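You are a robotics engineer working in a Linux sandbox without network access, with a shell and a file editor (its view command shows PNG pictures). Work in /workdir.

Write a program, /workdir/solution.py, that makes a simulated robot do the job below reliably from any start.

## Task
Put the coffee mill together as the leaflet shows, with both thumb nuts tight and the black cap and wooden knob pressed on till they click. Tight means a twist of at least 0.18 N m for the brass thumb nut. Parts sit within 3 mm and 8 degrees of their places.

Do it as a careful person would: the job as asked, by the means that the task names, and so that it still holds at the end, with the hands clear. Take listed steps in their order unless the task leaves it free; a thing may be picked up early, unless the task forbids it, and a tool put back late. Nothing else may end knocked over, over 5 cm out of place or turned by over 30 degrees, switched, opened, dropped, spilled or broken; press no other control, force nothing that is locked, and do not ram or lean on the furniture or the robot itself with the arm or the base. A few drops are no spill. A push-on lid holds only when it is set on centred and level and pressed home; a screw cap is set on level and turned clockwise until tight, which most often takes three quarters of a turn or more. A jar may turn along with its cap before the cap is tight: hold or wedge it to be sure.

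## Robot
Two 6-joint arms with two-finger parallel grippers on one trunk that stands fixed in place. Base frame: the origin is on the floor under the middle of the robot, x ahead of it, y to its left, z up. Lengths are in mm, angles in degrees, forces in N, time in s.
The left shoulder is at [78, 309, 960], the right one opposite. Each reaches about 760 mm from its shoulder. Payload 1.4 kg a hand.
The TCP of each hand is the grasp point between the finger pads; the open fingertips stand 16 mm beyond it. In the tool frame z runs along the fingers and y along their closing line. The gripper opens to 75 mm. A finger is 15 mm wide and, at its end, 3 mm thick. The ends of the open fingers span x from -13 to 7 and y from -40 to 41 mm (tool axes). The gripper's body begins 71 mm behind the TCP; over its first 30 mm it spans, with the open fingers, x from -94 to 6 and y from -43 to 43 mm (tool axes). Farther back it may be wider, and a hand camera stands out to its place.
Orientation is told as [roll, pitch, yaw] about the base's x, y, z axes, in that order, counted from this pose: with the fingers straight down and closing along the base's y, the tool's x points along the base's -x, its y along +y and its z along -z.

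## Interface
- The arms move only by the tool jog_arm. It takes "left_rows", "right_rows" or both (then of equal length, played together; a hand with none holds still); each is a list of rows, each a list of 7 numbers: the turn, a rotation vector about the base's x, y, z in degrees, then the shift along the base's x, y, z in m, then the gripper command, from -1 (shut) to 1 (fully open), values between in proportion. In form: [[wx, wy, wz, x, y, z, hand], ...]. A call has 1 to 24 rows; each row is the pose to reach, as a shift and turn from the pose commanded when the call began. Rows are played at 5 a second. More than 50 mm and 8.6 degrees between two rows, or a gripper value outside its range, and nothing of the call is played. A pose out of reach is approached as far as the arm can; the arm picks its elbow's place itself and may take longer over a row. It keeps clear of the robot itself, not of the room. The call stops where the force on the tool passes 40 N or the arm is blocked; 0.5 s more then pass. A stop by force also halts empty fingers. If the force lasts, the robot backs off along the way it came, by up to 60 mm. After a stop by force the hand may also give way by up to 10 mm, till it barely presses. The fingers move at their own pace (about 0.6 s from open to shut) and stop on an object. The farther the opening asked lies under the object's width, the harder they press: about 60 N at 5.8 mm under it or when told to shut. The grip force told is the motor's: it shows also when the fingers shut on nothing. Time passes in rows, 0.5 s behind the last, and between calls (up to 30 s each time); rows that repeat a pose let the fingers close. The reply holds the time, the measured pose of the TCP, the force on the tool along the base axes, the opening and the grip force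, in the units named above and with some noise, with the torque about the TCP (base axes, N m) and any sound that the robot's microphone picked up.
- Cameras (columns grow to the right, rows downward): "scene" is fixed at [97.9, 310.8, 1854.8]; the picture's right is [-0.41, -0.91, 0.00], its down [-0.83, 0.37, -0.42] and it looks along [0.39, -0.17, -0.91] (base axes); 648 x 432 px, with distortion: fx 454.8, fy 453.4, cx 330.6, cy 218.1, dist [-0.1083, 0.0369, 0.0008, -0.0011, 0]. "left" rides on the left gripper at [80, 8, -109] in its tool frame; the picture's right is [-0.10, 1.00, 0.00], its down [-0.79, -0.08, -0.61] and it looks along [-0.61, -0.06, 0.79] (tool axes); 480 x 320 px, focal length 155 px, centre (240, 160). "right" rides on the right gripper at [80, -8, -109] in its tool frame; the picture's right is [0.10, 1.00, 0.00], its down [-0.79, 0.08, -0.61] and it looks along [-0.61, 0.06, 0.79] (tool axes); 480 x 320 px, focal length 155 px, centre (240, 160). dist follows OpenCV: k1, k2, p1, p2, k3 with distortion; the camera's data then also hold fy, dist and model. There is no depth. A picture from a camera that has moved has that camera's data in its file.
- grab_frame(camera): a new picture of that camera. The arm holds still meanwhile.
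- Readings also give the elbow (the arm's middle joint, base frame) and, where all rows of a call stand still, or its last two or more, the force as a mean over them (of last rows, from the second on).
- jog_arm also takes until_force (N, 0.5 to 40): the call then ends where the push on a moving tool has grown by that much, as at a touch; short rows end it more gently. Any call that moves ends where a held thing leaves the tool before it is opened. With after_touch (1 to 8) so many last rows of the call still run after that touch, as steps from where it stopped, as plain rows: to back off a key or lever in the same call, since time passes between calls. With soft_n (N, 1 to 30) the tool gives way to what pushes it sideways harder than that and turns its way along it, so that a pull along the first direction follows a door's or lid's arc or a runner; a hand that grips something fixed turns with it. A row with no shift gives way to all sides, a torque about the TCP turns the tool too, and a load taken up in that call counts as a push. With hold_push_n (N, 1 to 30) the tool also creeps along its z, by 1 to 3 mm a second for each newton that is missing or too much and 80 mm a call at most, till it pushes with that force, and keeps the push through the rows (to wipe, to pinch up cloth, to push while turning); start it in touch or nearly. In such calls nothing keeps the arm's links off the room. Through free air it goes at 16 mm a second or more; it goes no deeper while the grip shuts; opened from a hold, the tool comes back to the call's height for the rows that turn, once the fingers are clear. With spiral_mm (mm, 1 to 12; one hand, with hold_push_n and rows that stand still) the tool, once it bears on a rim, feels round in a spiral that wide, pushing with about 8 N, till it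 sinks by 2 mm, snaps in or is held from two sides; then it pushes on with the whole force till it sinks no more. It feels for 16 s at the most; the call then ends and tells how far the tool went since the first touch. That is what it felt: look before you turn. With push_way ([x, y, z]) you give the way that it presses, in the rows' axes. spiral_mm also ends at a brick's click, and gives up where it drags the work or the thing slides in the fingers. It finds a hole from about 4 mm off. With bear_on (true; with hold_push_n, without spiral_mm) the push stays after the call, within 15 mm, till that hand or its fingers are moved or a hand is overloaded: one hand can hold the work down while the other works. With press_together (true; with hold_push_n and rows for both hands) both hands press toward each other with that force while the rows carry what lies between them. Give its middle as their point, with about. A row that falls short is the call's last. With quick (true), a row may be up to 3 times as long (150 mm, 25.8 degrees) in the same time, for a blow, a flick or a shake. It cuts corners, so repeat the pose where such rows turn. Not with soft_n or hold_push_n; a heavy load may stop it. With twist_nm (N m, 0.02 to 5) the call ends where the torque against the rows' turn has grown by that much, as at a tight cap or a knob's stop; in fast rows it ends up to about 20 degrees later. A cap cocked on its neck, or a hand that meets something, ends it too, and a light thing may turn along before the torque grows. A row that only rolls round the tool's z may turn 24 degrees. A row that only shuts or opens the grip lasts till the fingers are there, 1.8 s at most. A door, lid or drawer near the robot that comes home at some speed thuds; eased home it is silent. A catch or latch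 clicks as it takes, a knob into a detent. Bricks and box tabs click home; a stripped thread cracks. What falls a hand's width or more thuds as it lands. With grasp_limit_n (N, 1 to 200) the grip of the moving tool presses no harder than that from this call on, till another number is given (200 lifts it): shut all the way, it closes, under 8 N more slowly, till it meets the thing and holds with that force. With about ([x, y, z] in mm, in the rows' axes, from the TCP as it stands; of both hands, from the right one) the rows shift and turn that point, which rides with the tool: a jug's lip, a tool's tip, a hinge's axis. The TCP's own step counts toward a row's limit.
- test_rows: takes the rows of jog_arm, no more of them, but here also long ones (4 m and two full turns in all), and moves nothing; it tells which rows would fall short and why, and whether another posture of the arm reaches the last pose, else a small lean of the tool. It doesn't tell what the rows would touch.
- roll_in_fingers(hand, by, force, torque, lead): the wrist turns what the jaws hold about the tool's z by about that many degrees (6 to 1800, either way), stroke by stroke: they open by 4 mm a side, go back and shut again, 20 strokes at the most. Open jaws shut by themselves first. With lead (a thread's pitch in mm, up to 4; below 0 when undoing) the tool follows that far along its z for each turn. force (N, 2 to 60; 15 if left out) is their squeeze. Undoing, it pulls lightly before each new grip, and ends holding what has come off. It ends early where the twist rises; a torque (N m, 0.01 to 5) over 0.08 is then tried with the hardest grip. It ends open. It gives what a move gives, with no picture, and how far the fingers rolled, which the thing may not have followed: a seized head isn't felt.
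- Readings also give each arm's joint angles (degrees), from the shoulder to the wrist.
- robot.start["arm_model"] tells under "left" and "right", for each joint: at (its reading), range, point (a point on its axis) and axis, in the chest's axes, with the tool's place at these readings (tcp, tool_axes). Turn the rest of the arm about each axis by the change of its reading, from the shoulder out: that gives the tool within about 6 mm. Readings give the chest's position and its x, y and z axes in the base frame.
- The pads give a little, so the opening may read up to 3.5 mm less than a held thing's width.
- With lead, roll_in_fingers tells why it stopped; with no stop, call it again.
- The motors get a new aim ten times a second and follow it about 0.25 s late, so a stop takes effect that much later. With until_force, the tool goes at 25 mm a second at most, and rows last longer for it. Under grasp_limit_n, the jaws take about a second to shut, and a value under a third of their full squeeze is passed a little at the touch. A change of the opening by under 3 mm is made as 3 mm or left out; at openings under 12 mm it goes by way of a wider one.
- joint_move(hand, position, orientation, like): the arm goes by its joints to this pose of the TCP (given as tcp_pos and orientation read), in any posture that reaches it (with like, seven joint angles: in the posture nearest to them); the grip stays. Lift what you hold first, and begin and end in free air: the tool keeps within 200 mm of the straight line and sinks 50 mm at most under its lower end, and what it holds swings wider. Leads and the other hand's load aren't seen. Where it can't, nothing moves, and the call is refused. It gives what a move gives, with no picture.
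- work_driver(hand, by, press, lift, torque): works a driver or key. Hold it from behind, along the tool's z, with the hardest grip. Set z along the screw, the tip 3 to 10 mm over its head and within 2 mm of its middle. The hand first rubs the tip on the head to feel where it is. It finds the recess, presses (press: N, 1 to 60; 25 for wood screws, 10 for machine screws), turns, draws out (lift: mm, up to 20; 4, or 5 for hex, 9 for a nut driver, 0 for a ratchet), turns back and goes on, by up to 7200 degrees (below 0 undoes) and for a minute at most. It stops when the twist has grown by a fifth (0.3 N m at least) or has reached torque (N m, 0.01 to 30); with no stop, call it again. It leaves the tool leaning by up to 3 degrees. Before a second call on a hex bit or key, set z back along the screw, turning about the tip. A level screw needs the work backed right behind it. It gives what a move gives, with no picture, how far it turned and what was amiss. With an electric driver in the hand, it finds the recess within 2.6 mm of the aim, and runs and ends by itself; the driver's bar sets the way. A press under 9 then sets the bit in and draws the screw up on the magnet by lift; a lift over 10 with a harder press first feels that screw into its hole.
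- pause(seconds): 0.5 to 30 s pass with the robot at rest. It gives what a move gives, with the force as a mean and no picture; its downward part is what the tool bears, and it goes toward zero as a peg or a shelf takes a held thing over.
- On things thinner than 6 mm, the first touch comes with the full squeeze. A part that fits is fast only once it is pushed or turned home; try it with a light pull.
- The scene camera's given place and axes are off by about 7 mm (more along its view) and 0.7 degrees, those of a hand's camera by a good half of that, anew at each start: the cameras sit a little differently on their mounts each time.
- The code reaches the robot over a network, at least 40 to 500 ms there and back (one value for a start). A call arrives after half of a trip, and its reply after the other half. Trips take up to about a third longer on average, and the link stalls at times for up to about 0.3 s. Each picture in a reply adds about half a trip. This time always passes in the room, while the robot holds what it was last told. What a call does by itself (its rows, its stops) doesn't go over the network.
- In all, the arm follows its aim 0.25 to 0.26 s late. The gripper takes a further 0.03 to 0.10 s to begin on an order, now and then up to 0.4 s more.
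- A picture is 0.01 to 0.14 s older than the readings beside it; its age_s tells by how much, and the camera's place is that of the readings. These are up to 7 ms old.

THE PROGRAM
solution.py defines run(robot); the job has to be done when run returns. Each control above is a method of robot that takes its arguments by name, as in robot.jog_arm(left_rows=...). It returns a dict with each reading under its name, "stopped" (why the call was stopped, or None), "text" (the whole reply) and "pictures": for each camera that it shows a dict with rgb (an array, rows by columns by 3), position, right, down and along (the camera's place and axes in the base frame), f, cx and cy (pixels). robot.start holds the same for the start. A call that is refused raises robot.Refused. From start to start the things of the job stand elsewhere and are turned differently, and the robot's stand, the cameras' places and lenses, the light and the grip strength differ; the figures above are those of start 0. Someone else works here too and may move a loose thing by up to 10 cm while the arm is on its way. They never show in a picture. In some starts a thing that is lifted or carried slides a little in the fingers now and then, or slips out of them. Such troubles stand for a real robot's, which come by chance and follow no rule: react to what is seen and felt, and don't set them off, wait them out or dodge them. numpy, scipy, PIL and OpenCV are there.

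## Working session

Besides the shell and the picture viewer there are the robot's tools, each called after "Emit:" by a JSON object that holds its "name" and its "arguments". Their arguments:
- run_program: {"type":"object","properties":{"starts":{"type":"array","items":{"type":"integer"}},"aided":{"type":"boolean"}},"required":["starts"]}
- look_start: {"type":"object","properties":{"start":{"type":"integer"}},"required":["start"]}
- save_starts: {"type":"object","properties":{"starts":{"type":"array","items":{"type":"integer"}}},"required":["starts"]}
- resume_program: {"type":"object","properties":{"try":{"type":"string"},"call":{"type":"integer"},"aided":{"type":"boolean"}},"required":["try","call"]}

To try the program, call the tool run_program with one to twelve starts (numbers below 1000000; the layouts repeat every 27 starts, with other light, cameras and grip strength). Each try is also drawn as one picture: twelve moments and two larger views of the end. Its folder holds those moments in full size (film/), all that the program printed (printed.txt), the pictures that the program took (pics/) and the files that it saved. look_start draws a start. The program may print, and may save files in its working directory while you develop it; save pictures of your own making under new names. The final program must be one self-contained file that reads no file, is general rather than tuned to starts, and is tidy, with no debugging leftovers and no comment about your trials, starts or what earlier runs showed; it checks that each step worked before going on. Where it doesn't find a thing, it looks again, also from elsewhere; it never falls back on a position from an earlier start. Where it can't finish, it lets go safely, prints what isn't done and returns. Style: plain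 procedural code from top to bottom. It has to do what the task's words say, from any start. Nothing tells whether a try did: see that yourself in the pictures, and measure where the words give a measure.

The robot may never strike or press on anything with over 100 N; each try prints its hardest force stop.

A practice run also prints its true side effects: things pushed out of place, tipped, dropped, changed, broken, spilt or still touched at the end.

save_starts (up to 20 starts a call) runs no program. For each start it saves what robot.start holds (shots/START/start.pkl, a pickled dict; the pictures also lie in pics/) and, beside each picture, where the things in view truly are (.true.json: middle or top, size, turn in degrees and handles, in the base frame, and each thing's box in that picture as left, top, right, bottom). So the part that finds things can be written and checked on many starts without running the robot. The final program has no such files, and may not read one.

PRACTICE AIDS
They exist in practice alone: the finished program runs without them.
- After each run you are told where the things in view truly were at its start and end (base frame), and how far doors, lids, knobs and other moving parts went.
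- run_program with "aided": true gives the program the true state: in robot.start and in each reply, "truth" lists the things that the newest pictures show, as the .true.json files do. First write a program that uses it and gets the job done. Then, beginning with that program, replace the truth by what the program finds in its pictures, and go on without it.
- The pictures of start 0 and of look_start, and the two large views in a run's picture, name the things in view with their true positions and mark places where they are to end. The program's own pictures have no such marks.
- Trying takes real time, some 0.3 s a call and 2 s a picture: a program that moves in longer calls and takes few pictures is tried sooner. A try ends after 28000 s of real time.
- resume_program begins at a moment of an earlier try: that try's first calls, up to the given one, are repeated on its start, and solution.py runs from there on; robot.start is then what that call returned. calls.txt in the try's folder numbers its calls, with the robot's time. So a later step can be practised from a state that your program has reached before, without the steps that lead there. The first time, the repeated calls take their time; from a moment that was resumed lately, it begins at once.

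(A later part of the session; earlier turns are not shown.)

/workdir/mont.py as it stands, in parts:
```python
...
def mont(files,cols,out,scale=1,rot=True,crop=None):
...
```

```bash
cd /workdir; cat src/i_steps.py src/j_main.py src/z_run.py
```

```text
# ---------------------------------------------------------------- the steps

NUT_PITCH, NUT_TWIST = 1.0, 0.27


def clear_away(name):
    """While the mill is bare, move a part that lies in the drawer's way or would be hard to get at later."""
    part = world.things[name]
    if distance_to(world.drawer_lane, points_of(part)).min() < 8 or shut_in_later(part):
        move_away(part)


def start_drawer(drawer):
    """Line the drawer's nose up over the ledge, feel it into the slot and slide it half way in."""
    hand, _ = fetch(drawer, stations("drawer"))
    inside, *_, above = stations("drawer")
    travel(hand, above @ inverse(world.arm[hand].load[1]))
    look_on(hand, on_body(-65, 0, 35)[:3, 3], difference(inside, above)[3:])
    T, nose, aside = measure(hand), [39.5, 0, 12], 0
    for _ in range(6):
        carry_to(hand, T, on_body(-101, 0, 15), 4)
        T = line_up(hand, measure(hand), on_body(-92, 0, 14.5), nose, np.array([1.5, 2, 1.8, 2, 0.9, 1.6]))
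        entered = on_body(-75, aside, 10.5) @ inverse(T) @ tool(hand)
        dip(hand, apply(T, nose)[2] - apply(inside, nose)[2])
        sink(hand, entered, 4, inside[:3, :3] @ about(1, 90), nose)
        T = measure(hand)
        print("  drawer", world.robot.n, difference(T, on_body(0, 0, 0)))  #D
        if apply(inverse(inside), T[:3, 3])[0] > -32:
            for goal in (on_body(-62, 0, 11), raised(inside, -1)):
                carry_to(hand, T, goal, 4)
                T = measure(hand)
            print("  drawer", world.robot.n, difference(T, on_body(0, 0, 0)))  #D
            drawer.entered = True
            return let_go(hand)
        aside = 0.7 * (aside - np.clip(apply(inverse(inside) @ T, nose)[1], -3, 3))
    carry_to(hand, T, on_body(-104, 0, 12), 4)
    raise Trouble("the drawer does not go in")


def drawer_gap(drawer, seat):
    """How far the drawer stands out of its seat, by its outline and its pull's in both hands' pictures."""
    views, gaps = [anchor(look(hand)) for hand in HANDS], np.arange(-2, 56)
    poses = seat @ pose(about(1, -5 * (gaps > 37)), np.outer(gaps, [-1, 0, 0]))
    aside = shift(grid([0], (-0.7, 0, 0.7), (-0.7, 0, 0.7)))
    scores = np.array([sweep(views, thing("drawer", "drawer", T), aside, None).max()
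                       + sweep(views, thing("drawer", "pull", T @ PULL), aside).max() for T in poses])
    drawer.T = poses[scores.argmax()]
    for v in views: LOG[v.i]["items"], LOG[v.i]["T"] = [copy.copy(drawer)], v.T  #D
    print(" push %.2f" % scores.max(), gaps[scores.argmax()], true("drawer"))  #D
    if scores.max() < 0.6:
        drawer.state = "lost"
        raise Trouble("the drawer is not seen at its place")
    return gaps[scores.argmax()]


def push_drawer(drawer, seat):
    """Push the drawer home by its pull, at least twice as it may catch, with the other hand looking on."""
    points = apply(on_body(-65, 0, 31), [(0, 0, 0), (-64, 0, -8), (-68, 0, 40), (-20, 0, -2), (-42, 0, -5)])
    hand, path = easiest_path(pose(directions(range(0, 66, 8), range(-90, 91, 30)), points) @ shift(-TIP), 0, ["drawer"])
    park(OTHER[hand])
    world.arm[hand].opening = 0
    travel(hand, path[2])
    view = anchor(look(hand))
    end, start = view.expected @ inverse(view.T) @ path[:2]
    glide(hand, start, 4)
    watch(OTHER[hand], points[0], points[1], 1.3 * (points[0] - points[1]), steepest=60)
    for beyond in (0, 4, 10, 18):
        glide(hand, shift(beyond * seat[:3, 0]) @ end, 4)
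        glide(hand, start, 4)
        if beyond and drawer_gap(drawer, seat) < 2:
            return
    raise Trouble("the drawer is not home")


def enter(hand, T, mouth, tolerance):
    """Get the held part into, or onto, what it meets at the mouth."""
    for _ in range(5):
        T = aim(hand, T, mouth, tolerance)
        inside = raised(nearest(hand, mouth, T), -5) @ inverse(T) @ tool(hand)
        dip(hand, T[2, 3] - mouth[2, 3] + 3)
        sink(hand, inside)
        T = measure(hand)
        print("  enter", world.robot.n, difference(T, nearest(hand, mouth, T)), true(world.arm[hand].load[0].name))  #D
        *aside, depth = mouth[:3, 3] - T[:3, 3]
        if depth > 2 and np.hypot(*aside) < tolerance + 4:
            return T
        dip(hand, -max(depth + 3, 2))
        T = measure(hand)
    raise Trouble(f"the {world.arm[hand].load[0].name} does not go on")


def find_flats(hand, T, mouth, tolerance):
    """Turn the held part to and fro on top of the spindle's hexagon till it drops on."""
    arm = world.arm[hand]
    for push in (3, 3, 4, 5):
        T = aim(hand, T, mouth, tolerance)
        resting = nearest(hand, raised(mouth, -1), T)
        poses = resting @ pose(about(2, np.arange(-60, 61, 1.5))) @ inverse(T) @ tool(hand)
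        room = np.minimum(joint_room(hand, poses), clearance(hand, poses, arm.width, ignore=["spindle"]))
        first = max(range(41), key=lambda k: min(room[k:k + 41].min(), 12) + room[k:k + 41].mean() / 100)
        order = np.r_[40:first:-1, first:first + 41]
        dip(hand, T[2, 3] - resting[2, 3])
        for piece in np.array_split(order, len(order) // 5):
            follow(hand, poses[piece], rest=0, push=push)
            if (drop := poses[0, 2, 3] - tool(hand)[2, 3]) > 3:
                break
        back = np.linspace(piece[-1], 40, abs(piece[-1] - 40) // 2 + 2).round().astype(int)
        follow(hand, raised(poses[back], -drop), push=1.5)
        T = measure(hand)
        print("  flats", world.robot.n, first, "%.0f" % room[first:first + 41].min(), piece[-1], difference(T, resting))  #D
        if T[2, 3] < mouth[2, 3] - 2:
            return T
    raise Trouble(f"the {arm.load[0].name} does not go onto the hexagon")


def set_on(part):
    """Fetch a part, or take it where it hangs, and bring it down to its seat with the other hand looking on."""
    mouths, release = STEPS[part.name].mouths, STEPS[part.name].release
    top = mouths[0][0] + 22
    hand, goal = fetch(part, stations(part.name))
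    arm, seat = world.arm[hand], raised(goal, -release)
    if not part.entered:
        travel(hand, raised(seat, top) @ inverse(arm.load[1]))
    look_on(hand, raised(seat, (release + top) / 2)[:3, 3], (release - top) * UP)
    T = measure(hand)
    for k, (height, tolerance) in enumerate(mouths):
        if T[2, 3] > seat[2, 3] + height - 2:
            T = lower(hand, T, raised(seat, height + 8))
            T = (find_flats if k and part.kind in ("dial", "crank") else enter)(hand, T, raised(seat, height), tolerance)
        part.entered = True
    T = lower(hand, T, raised(seat, release + 1))
    sink(hand, raised(nearest(hand, seat, T), release - 0.5) @ inverse(T) @ tool(hand), 4)
    T = measure(hand)
    print("  seated", world.robot.n, difference(T, nearest(hand, seat, T)), true(part.name))  #D
    if T[2, 3] > seat[2, 3] + release + 5:
        raise Trouble(f"the {part.name} does not go down")
    if part.kind == "cap":
        bear_down(hand, arm.load[1][:3, 3])
    let_go(hand)


def inspect(part, seat):
    """Find how a part that was set on the mill sits, and tell whether it is home."""
    views = [view for view in (anchor(look(hand)) for hand in HANDS) if view.score > 0.3]
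    if not views:
        raise Trouble("the mill is not seen")
    reach = max(part.T[2, 3] - seat[2, 3], 0) / 2
    sway = max(seat[2, 3] - TABLE - 110, 0) / 25
    if STEPS[part.name].guide:
        follow_stack(views)
    if part.kind == "knob":
        seat = world.things["crank"].T @ shift([CRANK_ARM, 0, 5])
    part.T = pose((part.T if part.kind == "crank" else seat)[:3, :3], raised(seat, reach)[:3, 3])
    if search(views, part, firmness(3, np.array([2, 2, 20])), (1 + sway, 1 + sway, reach + 3), 1) < 0.3:
        part.state = "lost"
        raise Trouble(f"the {part.name} is not seen at its place")
    for v in views: LOG[v.i]["items"], LOG[v.i]["T"] = [copy.copy(part)], v.T  #D
    print(" INSPECT", part.name, "%.2f %d %.1f" % (part.score, part.seen, lean(part.T)), difference(part.T, seat)[3:], true(part.name))  #D
    *aside, height = difference(part.T, seat)[3:]
    if part.kind == "knob":  # It sways with the crank, so its click tells more than its height.
        return max(height, *np.abs(aside)) < 5 and abs(difference(world.things["crank"].T, seat_of("crank"))[2]) < 4
    return height < 2.2 and np.hypot(*aside) < 2.2 + sway and lean(inverse(seat) @ part.T) < 6


def press(part, seat, opening):
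    """Press a part toward its seat with the fingertips, so far apart."""
    top = part.shape.edges[:, 2].max() + part.T[2, 3] - seat[2, 3]
    standing = [name for name in STEPS if world.things[name].state in ("fitted", "placed")]
    paths = pose(directions(range(5, 46, 5), [0]), apply(seat, np.outer([top + 6, top + 35], UP))) @ shift(-TOE)
    hand, (low, high) = easiest_path(paths, 0, standing)
    park(OTHER[hand])
    world.arm[hand].opening = 60
    travel(hand, high)
    view = anchor(look(hand))
    low, high = view.expected @ inverse(view.T) @ [low, high]
    glide(hand, raised(low, 2), 5)
    settle(hand, low, TOE)
    set_fingers(hand, opening)
    dip(hand, 7)
    bear_down(hand, TOE)
    glide(hand, low, 3)
    set_fingers(hand, 60)
    glide(hand, high)


def pinch_knob(knob):
    """Press the knob home between the fingers, one of them under the crank; then set the crank straight."""
    crank = world.things["crank"]
    middle = [CRANK_ARM, 0, apply(inverse(crank.T) @ knob.T, [0, 0, 39])[2] / 2]
    paths = pose(directions([90], (-90, 90)), apply(crank.T, middle)) @ shift(-PAD - np.outer([0, 20, 45], UP))
    hand, path = easiest_path(paths, 75, ["knob"])
    park(OTHER[hand])
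    world.arm[hand].opening = 75
    travel(hand, path[2])
    for back in (25, 0, 0):
        view = anchor(look(hand))
        place = view.expected @ inverse(view.T) @ crank.T
        R = turn(np.degrees(np.cross(UP, place[:3, 2]))) @ path[0, :3, :3]
        goal = pose(R, apply(place, middle)) @ shift(-PAD - back * UP)
        if np.abs(difference(goal, tool(hand))).max() > 6:
            glide(hand, goal, 4)
        settle(hand, goal)
    set_fingers(hand, 0, 50)
    print("  pinched", world.arm[hand].width, world.reply[hand + "_gripper_force"], world.heard, difference(tool(hand), goal), difference(crank.T, seat_of("crank")))  #D
    amiss = difference(seat_of("crank"), crank.T)
    arc = nudged(place, np.outer(np.linspace(0, 1, 16), amiss)) @ inverse(place) @ tool(hand)
    if abs(amiss[2]) > 4:
        follow(hand, arc)
    settle(hand, arc[-1])
    crank.T, knob.T = seat_of("crank"), seat_of("crank") @ inverse(crank.T) @ knob.T
    set_fingers(hand, 75)
    glide(hand, arc[-1] @ shift(-50 * UP), 4)
    watch(hand, middle_of(crank), tool(OTHER[hand])[:3, 3], steepest=70)


def best_stroke(nut):
    """The hand and its poses, in the nut's frame, for the longest easy turn of the nut clockwise."""
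    azimuths, best = np.arange(130, -131, -5), (0,)
    for hand, tilt in product(HANDS, TILTS[1:-1]):
        poses = pose(pointing(azimuths, tilt), [0, 0, 16]) @ shift(-PAD)
        merit = ease(hand, raised(shift(nut.T[:3, 3]), np.array([-4, 30])) @ poses[:, None], 45, [nut.name])
        for first, count in product(range(len(poses) - 19), range(5, 20)):
            worth = count * min(merit[first:first + count].min(), 0.7) + merit[first:first + count].mean()
            best = max(best, (worth, hand, poses[first:first + count]), key=lambda option: option[0])
    return best[1:]


def tighten(nut, seat):
    """Run the nut down by strokes, in short steps near its seat, till the twist has grown enough."""
    hand, stroke = best_stroke(nut)
    park(OTHER[hand])
    world.arm[hand].opening, twists = 45, [0.1]
    travel(hand, shift(nut.T[:3, 3] + 30 * UP) @ stroke[0])
    glide(hand, shift(nut.T[:3, 3]) @ stroke[0])
    for count in range(700 // len(stroke)):
        if count % 3 == 0:
            view = anchor(look(hand))
            if search([view], nut, firmness(0.1, np.array([0.2, 0.2, 5])), (0, 0, 3), 0.5) < 0.3:
                raise Trouble("the nut is not on its stud")
            height = nut.T[2, 3] - seat[2, 3]
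            axis = shift(apply(view.expected @ inverse(view.T), seat[:3, 3] + height * UP))
            print("  stroke", count, len(stroke), world.robot.n, "%.2f %.2f" % (nut.score, height), np.array(twists[-3:]))  #D
        settle(hand, axis @ stroke[0], gauge=np.eye(6) / 2.5)
        set_fingers(hand, 0, 28)
        path = axis @ pose(about(2, -np.arange(4, 5 * len(stroke) - 4, 4))) @ inverse(axis) @ tool(hand)
        height -= NUT_PITCH * 4 * len(path) / 360
        for piece in np.array_split(path, 1 if height > 0.5 else len(path)):
            follow(hand, piece, rest=0, push=2)
            twists.append(world.reply[hand + "_wrist_torque"][2])
            if min(twists[-1], twists[-2] + 0.15) - np.median(twists) > NUT_TWIST:
                print("  tight", count, world.robot.n, height, np.array(twists[-6:]), np.median(twists))  #D
                return let_go(hand)
        set_fingers(hand, 45)
        follow(hand, axis @ stroke[::-1], rest=1)
    raise Trouble("the nut does not get tight")


# ---------------------------------------------------------------- the job

TRIES = 9


def free_hands():
    """Put down whatever is still held, and open the fingers."""
    for hand, arm in world.arm.items():
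        part = arm.load and arm.load[0]
        if part and arm.width > 1 and not part.entered:
            glide(hand, raised(tool(hand), 20))
            put_down(hand)
        elif part or arm.opening == 0:
            let_go(hand)
            if part and not part.entered:
                part.state = "lost"


def find_lost():
    for lost in [item for item in world.things.values() if item.state == "lost"]:
        try:
            look_for_parts([], world.things.pop(lost.name))
            print(" FOUND", lost.name, world.things[lost.name].T[:3, 3], lost.T[:3, 3], "%.0f %.2f" % (lean(world.things[lost.name].T), world.things[lost.name].evidence))  #D
            examine(world.things[lost.name], 14)
        finally:
            lost.state = "placed" if lost.entered else "lost"
            world.things.setdefault(lost.name, lost)
            world.room.pop("unknown", None)


def install(name):
    """Take a part from wherever it is to its seat and make sure that it is home."""
    part, seat = world.things[name], seat_of(name)
    if part.state == "loose":
        (start_drawer if name == "drawer" else set_on)(part)
    if name == "drawer":
        push_drawer(part, seat)
    elif part.kind == "nut":
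        inspect(part, seat)
        if TIGHTEN: tighten(part, seat)
    elif not is_home(part, seat):
        if name in ("ring", "bush"):
            press(part, seat, 44 if name == "ring" else 17)
        else:
            (pinch_knob if name == "knob" else set_on)(part)
        if not is_home(part, seat):
            raise Trouble(f"the {name} is not home yet")
    part.state = "fitted"
    mark(name[:6].strip().replace(" ", ""))  #D


def is_home(part, seat):
    return inspect(part, seat) and (clicked() or part.kind not in ("cap", "knob"))


def persist(action, *arguments):
    """Try an action again and again, each time from free hands and with all parts found."""
    for tries_left in range(TRIES, -1, -1):
        try:
            free_hands()
            find_lost()
            return action(*arguments)
        except (Trouble, world.robot.Refused) as trouble:
            print(f"Trouble: {trouble}")
            print(" TROUBLE at", world.robot.n, [f.name for f in traceback.extract_tb(trouble.__traceback__)[1:]], [true(a) for a in arguments])  #D
            if not tries_left:
                raise
            if not isinstance(trouble, Trouble):
                hold_still()


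def assemble():
    for name in list(STEPS)[1:]:
        if world.things["drawer"].state == "fitted": break  #D
        persist(clear_away, name)
    mark("clear")  #D
    for name in STEPS:
        if world.things[name].state == "fitted": continue  #D
        persist(install, name)


def run(robot):
    start_up(robot)
    try:
        survey()
        assemble()
    except (Trouble, robot.Refused) as trouble:
        print(f"Giving up: {trouble}")
    for action, *arguments in [(free_hands,), (free_hands,), (park, "left"), (park, "right")]:
        with suppress(Trouble, robot.Refused):
            action(*arguments)
    undone = [name for name in STEPS if name not in world.things or world.things[name].state != "fitted"]
    print("Not fitted: " + ", ".join(undone) if undone else "The mill is put together.")
```

```bash
cd /workdir; python -c "
from mont import *
d='runs/052_start203/pics/'
mont([d+f for f in ['1661_right.png','1670_right.png','1672_left.png','1673_right.png']],2,'v/a.png',1.5)
"; cat runs/052_start200/printed.txt; ls runs/052_start200/pics | grep png | sort -n | wc -l; tail -3 runs/052_start200/calls.txt; cat src/dev.py; cat off.py; cat src/ex3.py src/ex4.py; cat mk.sh fin.sh
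```

```text
Trouble: the hopper is no longer where it was
Trouble: the bush does not go on
Trouble: the lid sticks
Trouble: the lid does not go down
Trouble: the lid is not home yet
Trouble: the lid does not go down
Trouble: the lid is not home yet
Trouble: the lid is not home yet
Trouble: the lid is not home yet
Trouble: the lid is not home yet
Trouble: the lid is not home yet
Trouble: the lid is not home yet
Giving up: the lid is not home yet
Not fitted: lid, dial, crank, cap, knob
513
1981 3202.2 s grab_frame
1982 3207.1 s jog_arm
1983 3212.1 s jog_arm
import pickle, time, traceback, copy
np.set_printoptions(precision=2,suppress=True,linewidth=200)
LOG=[];PULSES=[]
class Spy:
    def __init__(s,r): s.r=r;s.start=r.start;s.Refused=r.Refused;s.n=0;s.truth=r.start.get('truth');s.pic=None;s.keys={'t','text','stopped','pictures','truth','taken','stops so far'}
    def __getattr__(s,k):
        def f(**kw):
            s.n+=1;o=getattr(s.r,k)(**kw)
            if k=='grab_frame': s.truth=o.get('truth');s.pic=o['pictures'][kw['camera']]
            for key in o:
                if key not in s.keys and 'joints allow' not in key and not key.startswith(('left_','right_','chest')): print('   KEY',s.n,key,o[key])
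            return o
        return f
def snapshot():
    w={k:v for k,v in vars(world).items() if k not in('robot','reply','views')}
    memo={id(s):n for n,s in SHAPES.items()}
    for b in w['room'].values(): memo[id(b)]=b
    return copy.deepcopy(w,memo)
def restore(w):
    vars(world).update(copy.deepcopy(w))
    for a in world.arm.values():
        if not hasattr(a,'drag'): a.drag,a.drag_doubt,a.pulse=DRAG_MEAN,np.diag(DRAG_SPREAD**2),np.zeros((2,6))
    if 'body' in world.things: world.things['body'].state='fitted'
    if isinstance(world.room,list): world.room=dict(zip(('chest','wall'),world.room))
    for t in list(world.things.values())+([world.table] if hasattr(world,'table') else []): t.shape=SHAPES[t.kind];vars(t).setdefault('entered',False);vars(t).setdefault('score',0.)
    world.room['chest']=block(np.eye(4),-100,160,-450,450,825,893);world.room.setdefault('shoulders',block(np.eye(4),-200,105,-360,360,900,1020))
_look=look
def look(hand):
    w=snapshot();v=_look(hand)
    LOG.append(dict(hand=hand,pic={k:v for k,v in world.robot.pic.items() if k!='rgb'},w=w,truth=world.robot.truth,n=world.robot.n,by=[f.name for f in traceback.extract_stack()[-4:-1]]));v.i=len(LOG)-1
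    return v
def savelog(): pickle.dump(FORCES,open('forces.pkl','wb'));pickle.dump(PULSES,open('pulses.pkl','wb'));pickle.dump(LOG,open('log.pkl','wb'))
def resume(robot,w):
    restore(w);world.robot=Spy(robot);world.heard=''
    world.drawer_lane=block(world.things['body'].T,-165,-50,-42,42,0,60)
    take_readings(robot.start if 'left_tcp_pos' in robot.start else world.robot.pause(seconds=0.5))
def mark(tag):
    w=snapshot();w['call']=world.robot.n+getattr(world,'call',0);pickle.dump(w,open(f'w_{tag}.pkl','wb'));print('MARK',tag,w['call'])
def begin(robot,f):
    w=pickle.load(open('/workdir/'+f,'rb'));resume(robot,w);world.call=w.get('call',60)
    if 'call' not in w:
        hold_still()
def said(h): r=world.reply;print('  ',r[h+'_wrist_force'],r[h+'_wrist_torque'],r['stopped'],[l for l in r['text'].split('\n') if not l.startswith(('left_','right_','chest','t:'))])
FORCES=[]
_play=play
def play(hand,commands,**o):
    try: _play(hand,commands,**o)
    finally:
        r=world.reply;a=world.arm[hand]
        FORCES.append((hand,world.robot.n,a.command,a.q,r[hand+'_wrist_force'],r[hand+'_wrist_torque'],r.get(hand+'_mean force')))
def true(name):
    return [(t['centre'],t['yaw'],t['tilt'],t['foot_top_z'][0]-740) for t in world.robot.truth or [] if {'ring':'ring burr','spindle':'burr spindle','hopper':'bean hopper','crank':'mill crank'}.get(name,name.split()[-1]) in t['name']]

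cv2.setNumThreads(1)
import builtins
_out=open('out.txt','w') if __name__!='off' and __name__!='__main__' else None
def print(*a):
    builtins.print(*a,file=_out,flush=True)
# offline helpers: exec the library, replay logged pictures
import glob,pickle,sys,time
for f in sorted(glob.glob('/workdir/src/[a-k]_*.py')): exec(compile(open(f).read(),f,'exec'))
exec(compile(open('/workdir/src/dev.py').read(),'/workdir/src/dev.py','exec'))
from mont import mont,zoom
class Fake:
    class Refused(Exception): pass
    n=0;truth=None
    def grab_frame(s,camera): return {'pictures':{camera:s.pic}}
world.robot=Fake()
def load(d):
    d=sorted(glob.glob(f'/workdir/runs/{d}'))[-1];L=pickle.load(open(d+'/log.pkl','rb'))
    fs=sorted([f for f in glob.glob(d+'/pics/*.png')],key=lambda f:int(f.split('/')[-1].split('_')[0]))[-len(L):]
    for e,f in zip(L,fs): e['file']=f;assert e['hand'] in f.split('/')[-1],(f,e['hand'])
    return L
def replay(e,keep=False):
    if keep:
        for h in HANDS:
            for k in('q','slack','width','opening'): setattr(world.arm[h],k,getattr(e['w']['arm'][h],k))
    else: restore(e['w'])
    if 'rgb' not in e['pic']: e['pic']['rgb']=cv2.imread(e['file'])[:,:,::-1].copy()
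    world.robot.pic=e['pic'];v=_look(e['hand']);v.rgb=e['pic']['rgb'];return v
def draw(v,items,s=3,box=None,col=(0,255,0),among=None,around=None,pad=25):
    m=cv2.resize((255*(v.rgb[:,:,::-1]/255.)**0.7).astype(np.uint8),None,fx=s,fy=s,interpolation=cv2.INTER_CUBIC)
    for k,it in enumerate(items):
        for p in visible_edges(v,it,among).pixels:
            cv2.circle(m,tuple(int(x) for x in((p+0.5)*s-0.5).round()),0 if s<4 else 1,[col,(255,0,255),(255,255,0),(0,0,255)][k%4],-1)
    if around is not None:
        c=project(v,np.asarray(around,float));c=np.clip(c,pad,np.array(v.rgb.shape[1::-1])-pad).astype(int);box=(c[0]-pad,c[1]-pad,c[0]+pad,c[1]+pad)
    if box: m=m[box[1]*s:box[3]*s,box[0]*s:box[2]*s]
    return np.ascontiguousarray(m)

from dims import NAMES
def truth_pose(t):
    n=NAMES[t['name']];R=about(2,float(t['yaw']));c=np.array([*t['centre'][:2],t['foot_top_z'][0]])
    if n=='crank': c=c-R@[45,0,0]
    if n=='drawer': R=R@about(2,90.);c=c+R@[12.8,0,0]
    if n=='knob' and t['tilt']>45: R=R@about(1,-90.);c=c+[0,0,14]-R@[0,0,20]
    return pose(R,c)
def survey_of(d):
    L=load(d);w,V0,tr=pickle.load(open(f'v/s_{d}.pkl','rb'));restore(w);V=[replay(e,True) for e in L[:len(V0)]]
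    for v,v0 in zip(V,V0): v.body=v0.body
    return V,[thing(NAMES[t['name']]+str(k),NAMES[t['name']],truth_pose(t)) for k,t in enumerate(tr) if t['name'] in NAMES]
def show(d,ks,s=4,pad=45,cols=4,extra=('body',),raw=False):
    L=load(d) if isinstance(d,str) else d;ims=[]
    for k in ks:
        e=L[k];v=replay(e);v.T=e.get('T',v.T)
        it=e.get('items') or [t for t in world.things.values() if t.state=='held']
        c=apply(it[0].T,it[0].shape.middle*[1,1,.3]) if it else tool(e['hand'])[:3,3]
        for t in it: world.things[t.name]=t
        m=draw(v,[] if raw else it+[t for t in world.things.values() if t.name in extra or t.state=='fitted'],s,around=c,pad=pad)[::-1,::-1].copy()
        cv2.putText(m,f"{k} n{e['n']} {e['by'][-1]}",(3,14),0,.5,(0,255,255));ims.append(m)
    mont(ims,cols,'/workdir/v/a.png',rot=False)

P=builtins.print
def why(hand,end):
    arm,start=world.arm[hand],tool(hand);opening=max(arm.opening,arm.width);ends=np.array([start,end])
    at=clearance(hand,ends,opening,arm.load);P('ends',at,joint_room(hand,ends),joints(hand,ends))
    for inward,height in product((0,50,110),(0,900,980,1060)):
        vias=[]
        for T in ends:
            out=(T[:3,3]-SHOULDER[hand])*[1,1,0];back=np.clip(np.linalg.norm(out)-280,0,inward)
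            vias.append(shift(max(height-T[2,3],0)*UP-back*unit(out))@T)
        path=np.concatenate([straight(start,vias[0]),swing(hand,*vias),straight(vias[1],end)])
        fe=np.linalg.norm(path[:,None,:3,3]-ends[:,:3,3],axis=2);need=np.minimum((at-2+0.12*fe).min(1),22)
        c=clearance(hand,path,opening,arm.load);k=np.argmin(c-need);ce,r=balls(hand,path[k],opening,arm.load)
        g={n:(distance_to(t,ce)-r) for n,t in {**world.things,**world.room}.items() if getattr(t,'state','')!='held'};g['table']=ce[:,2]-TABLE-r
        n=min(g,key=lambda n:g[n].min());jr=joint_room(hand,path)
        P(inward,height,'room %.0f at %d'%(jr.min(),jr.argmin()),'k',k,len(path),'c %.0f need %.0f'%(c[k],need[k]),n,'%.0f'%g[n].min(),g[n].argmin(),len(r))

import os
def layout(k):
    for f in sorted(glob.glob(f'/workdir/runs/*_start{k}/w_survey.pkl'))[::-1]+sorted(glob.glob(f'/workdir/v/s_*_start{k}.pkl'))[::-1]:
        w=pickle.load(open(f,'rb'))
        restore(w if isinstance(w,dict) else w[0]);world.heard=''
        world.drawer_lane=block(world.things['body'].T,-165,-50,-42,42,0,60)
        world.table.T=world.things['body'].T@shift([4,5,0]);world.room['wall']=block(world.table.T,146,300,-900,900,0,700)
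        if not isinstance(w,dict) and len(world.things)<5:
            for t in w[2]:
                if t['name'] in NAMES and NAMES[t['name']]!='body':
                    n=kind=NAMES[t['name']]
                    if n=='nut': n='left nut' if 'left nut' not in world.things else 'right nut'
                    world.things[n]=thing(n,kind,truth_pose(t))
        return f
def topmap(hl=(),s=0.8):
    im=np.full((int(520*s),int(1300*s),3),255,np.uint8);px=lambda p:(int((650-p[1])*s),int((800-p[0])*s))
    for t in [world.table]+list(world.things.values()):
        c=(0,0,255) if t.name in hl else (0,0,0)
        for p in apply(t.T,t.shape.edges[:,:3]): cv2.circle(im,px(p),0,c,-1)
        cv2.putText(im,t.name,px(t.T[:3,3]+[0,-15,0]),0,.35,(255,0,0) if c[2]==0 else c)
    for h in HANDS:
        for r in (500,600): cv2.circle(im,px(SHOULDER[h]),int(r*s),(200,200,200))
    return im
def surveyed(d):
    L=load(d);w=pickle.load(open(f'/workdir/runs/{d}/w_survey.pkl','rb'));restore(w)
    V=[replay(e,True) for e in L if e['n']<=w['call']];tr={}
    for e in L[:len(V)]:
        for t in e['truth'] or []: tr[t['name'],round(t['centre'][0]),round(t['centre'][1])]=t
    return V,list(tr.values())
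TIGHTEN=True
def run(robot):
    start_up(Spy(robot));t0=time.time()
    try:
        survey();mark('survey')
        print(' '.join('%s %.2f'%(n[:7],t.evidence) for n,t in world.things.items() if t.state=='loose'))
        assemble()
        for h in HANDS: park(h)
    except Exception: print(traceback.format_exc()[-700:])
    finally:
        savelog();print('END',round(time.time()-t0),round(time.process_time()))
def probe(h,a,b,n):
    B=world.things['body'].T
    follow(h,straight(tool(h),B@a),3)
    for k in range(1,n+1):
        g=B@nudged(a,difference(b,a)*k/n);follow(h,[g],2)
        d=difference(tool(h),g);ce,r=balls(h,tool(h),world.arm[h].width);gb=distance_to(world.things['body'],ce)-r;gw=distance_to(world.room['wall'],ce)-r
        print(apply(inverse(B),tool(h)[:3,3]).round(1),d.round(1),'body %.1f %d wall %.1f %d'%(gb.min(),gb.argmin(),gw.min(),gw.argmin()),world.reply[h+'_wrist_force'])
        if np.linalg.norm(d[3:])>9 or np.linalg.norm(d[:3])>3: break
    look(OTHER[h])
    follow(h,straight(tool(h),B@a),3)
def run(robot):
    begin(robot,'runs/039_start15/w_survey.pkl');h='left'
    try:
        B=world.things['body'].T;world.arm[h].opening=10
        travel('right',pose(pointing(60,50),apply(B,[0,-190,170])))
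        travel(h,B@pose(pointing(0,60),[100,0,160]))
        probe(h,pose(pointing(0,60),[120,0,160]),pose(pointing(0,60),[220,0,160]),25)
        for t in (30,40): print(t);probe(h,pose(pointing(0,t),[85,0,65]),pose(pointing(0,t),[85,0,17]),16)
        probe(h,pose(pointing(0,15),[72,0,50]),pose(pointing(0,15),[140,0,50]),20)
    except Exception: print(traceback.format_exc()[-700:])
    finally:
        savelog()
#!/bin/bash
cd /workdir; cat src/[a-k]_*.py src/dev.py src/$1.py > solution.py; python chk.py solution.py
#!/bin/bash
cd /workdir; cat src/[a-k]_*.py src/z_run.py | grep -v '#D$' | sed 's/if TIGHTEN: tighten/tighten/' > solution.py; python chk.py solution.py
```

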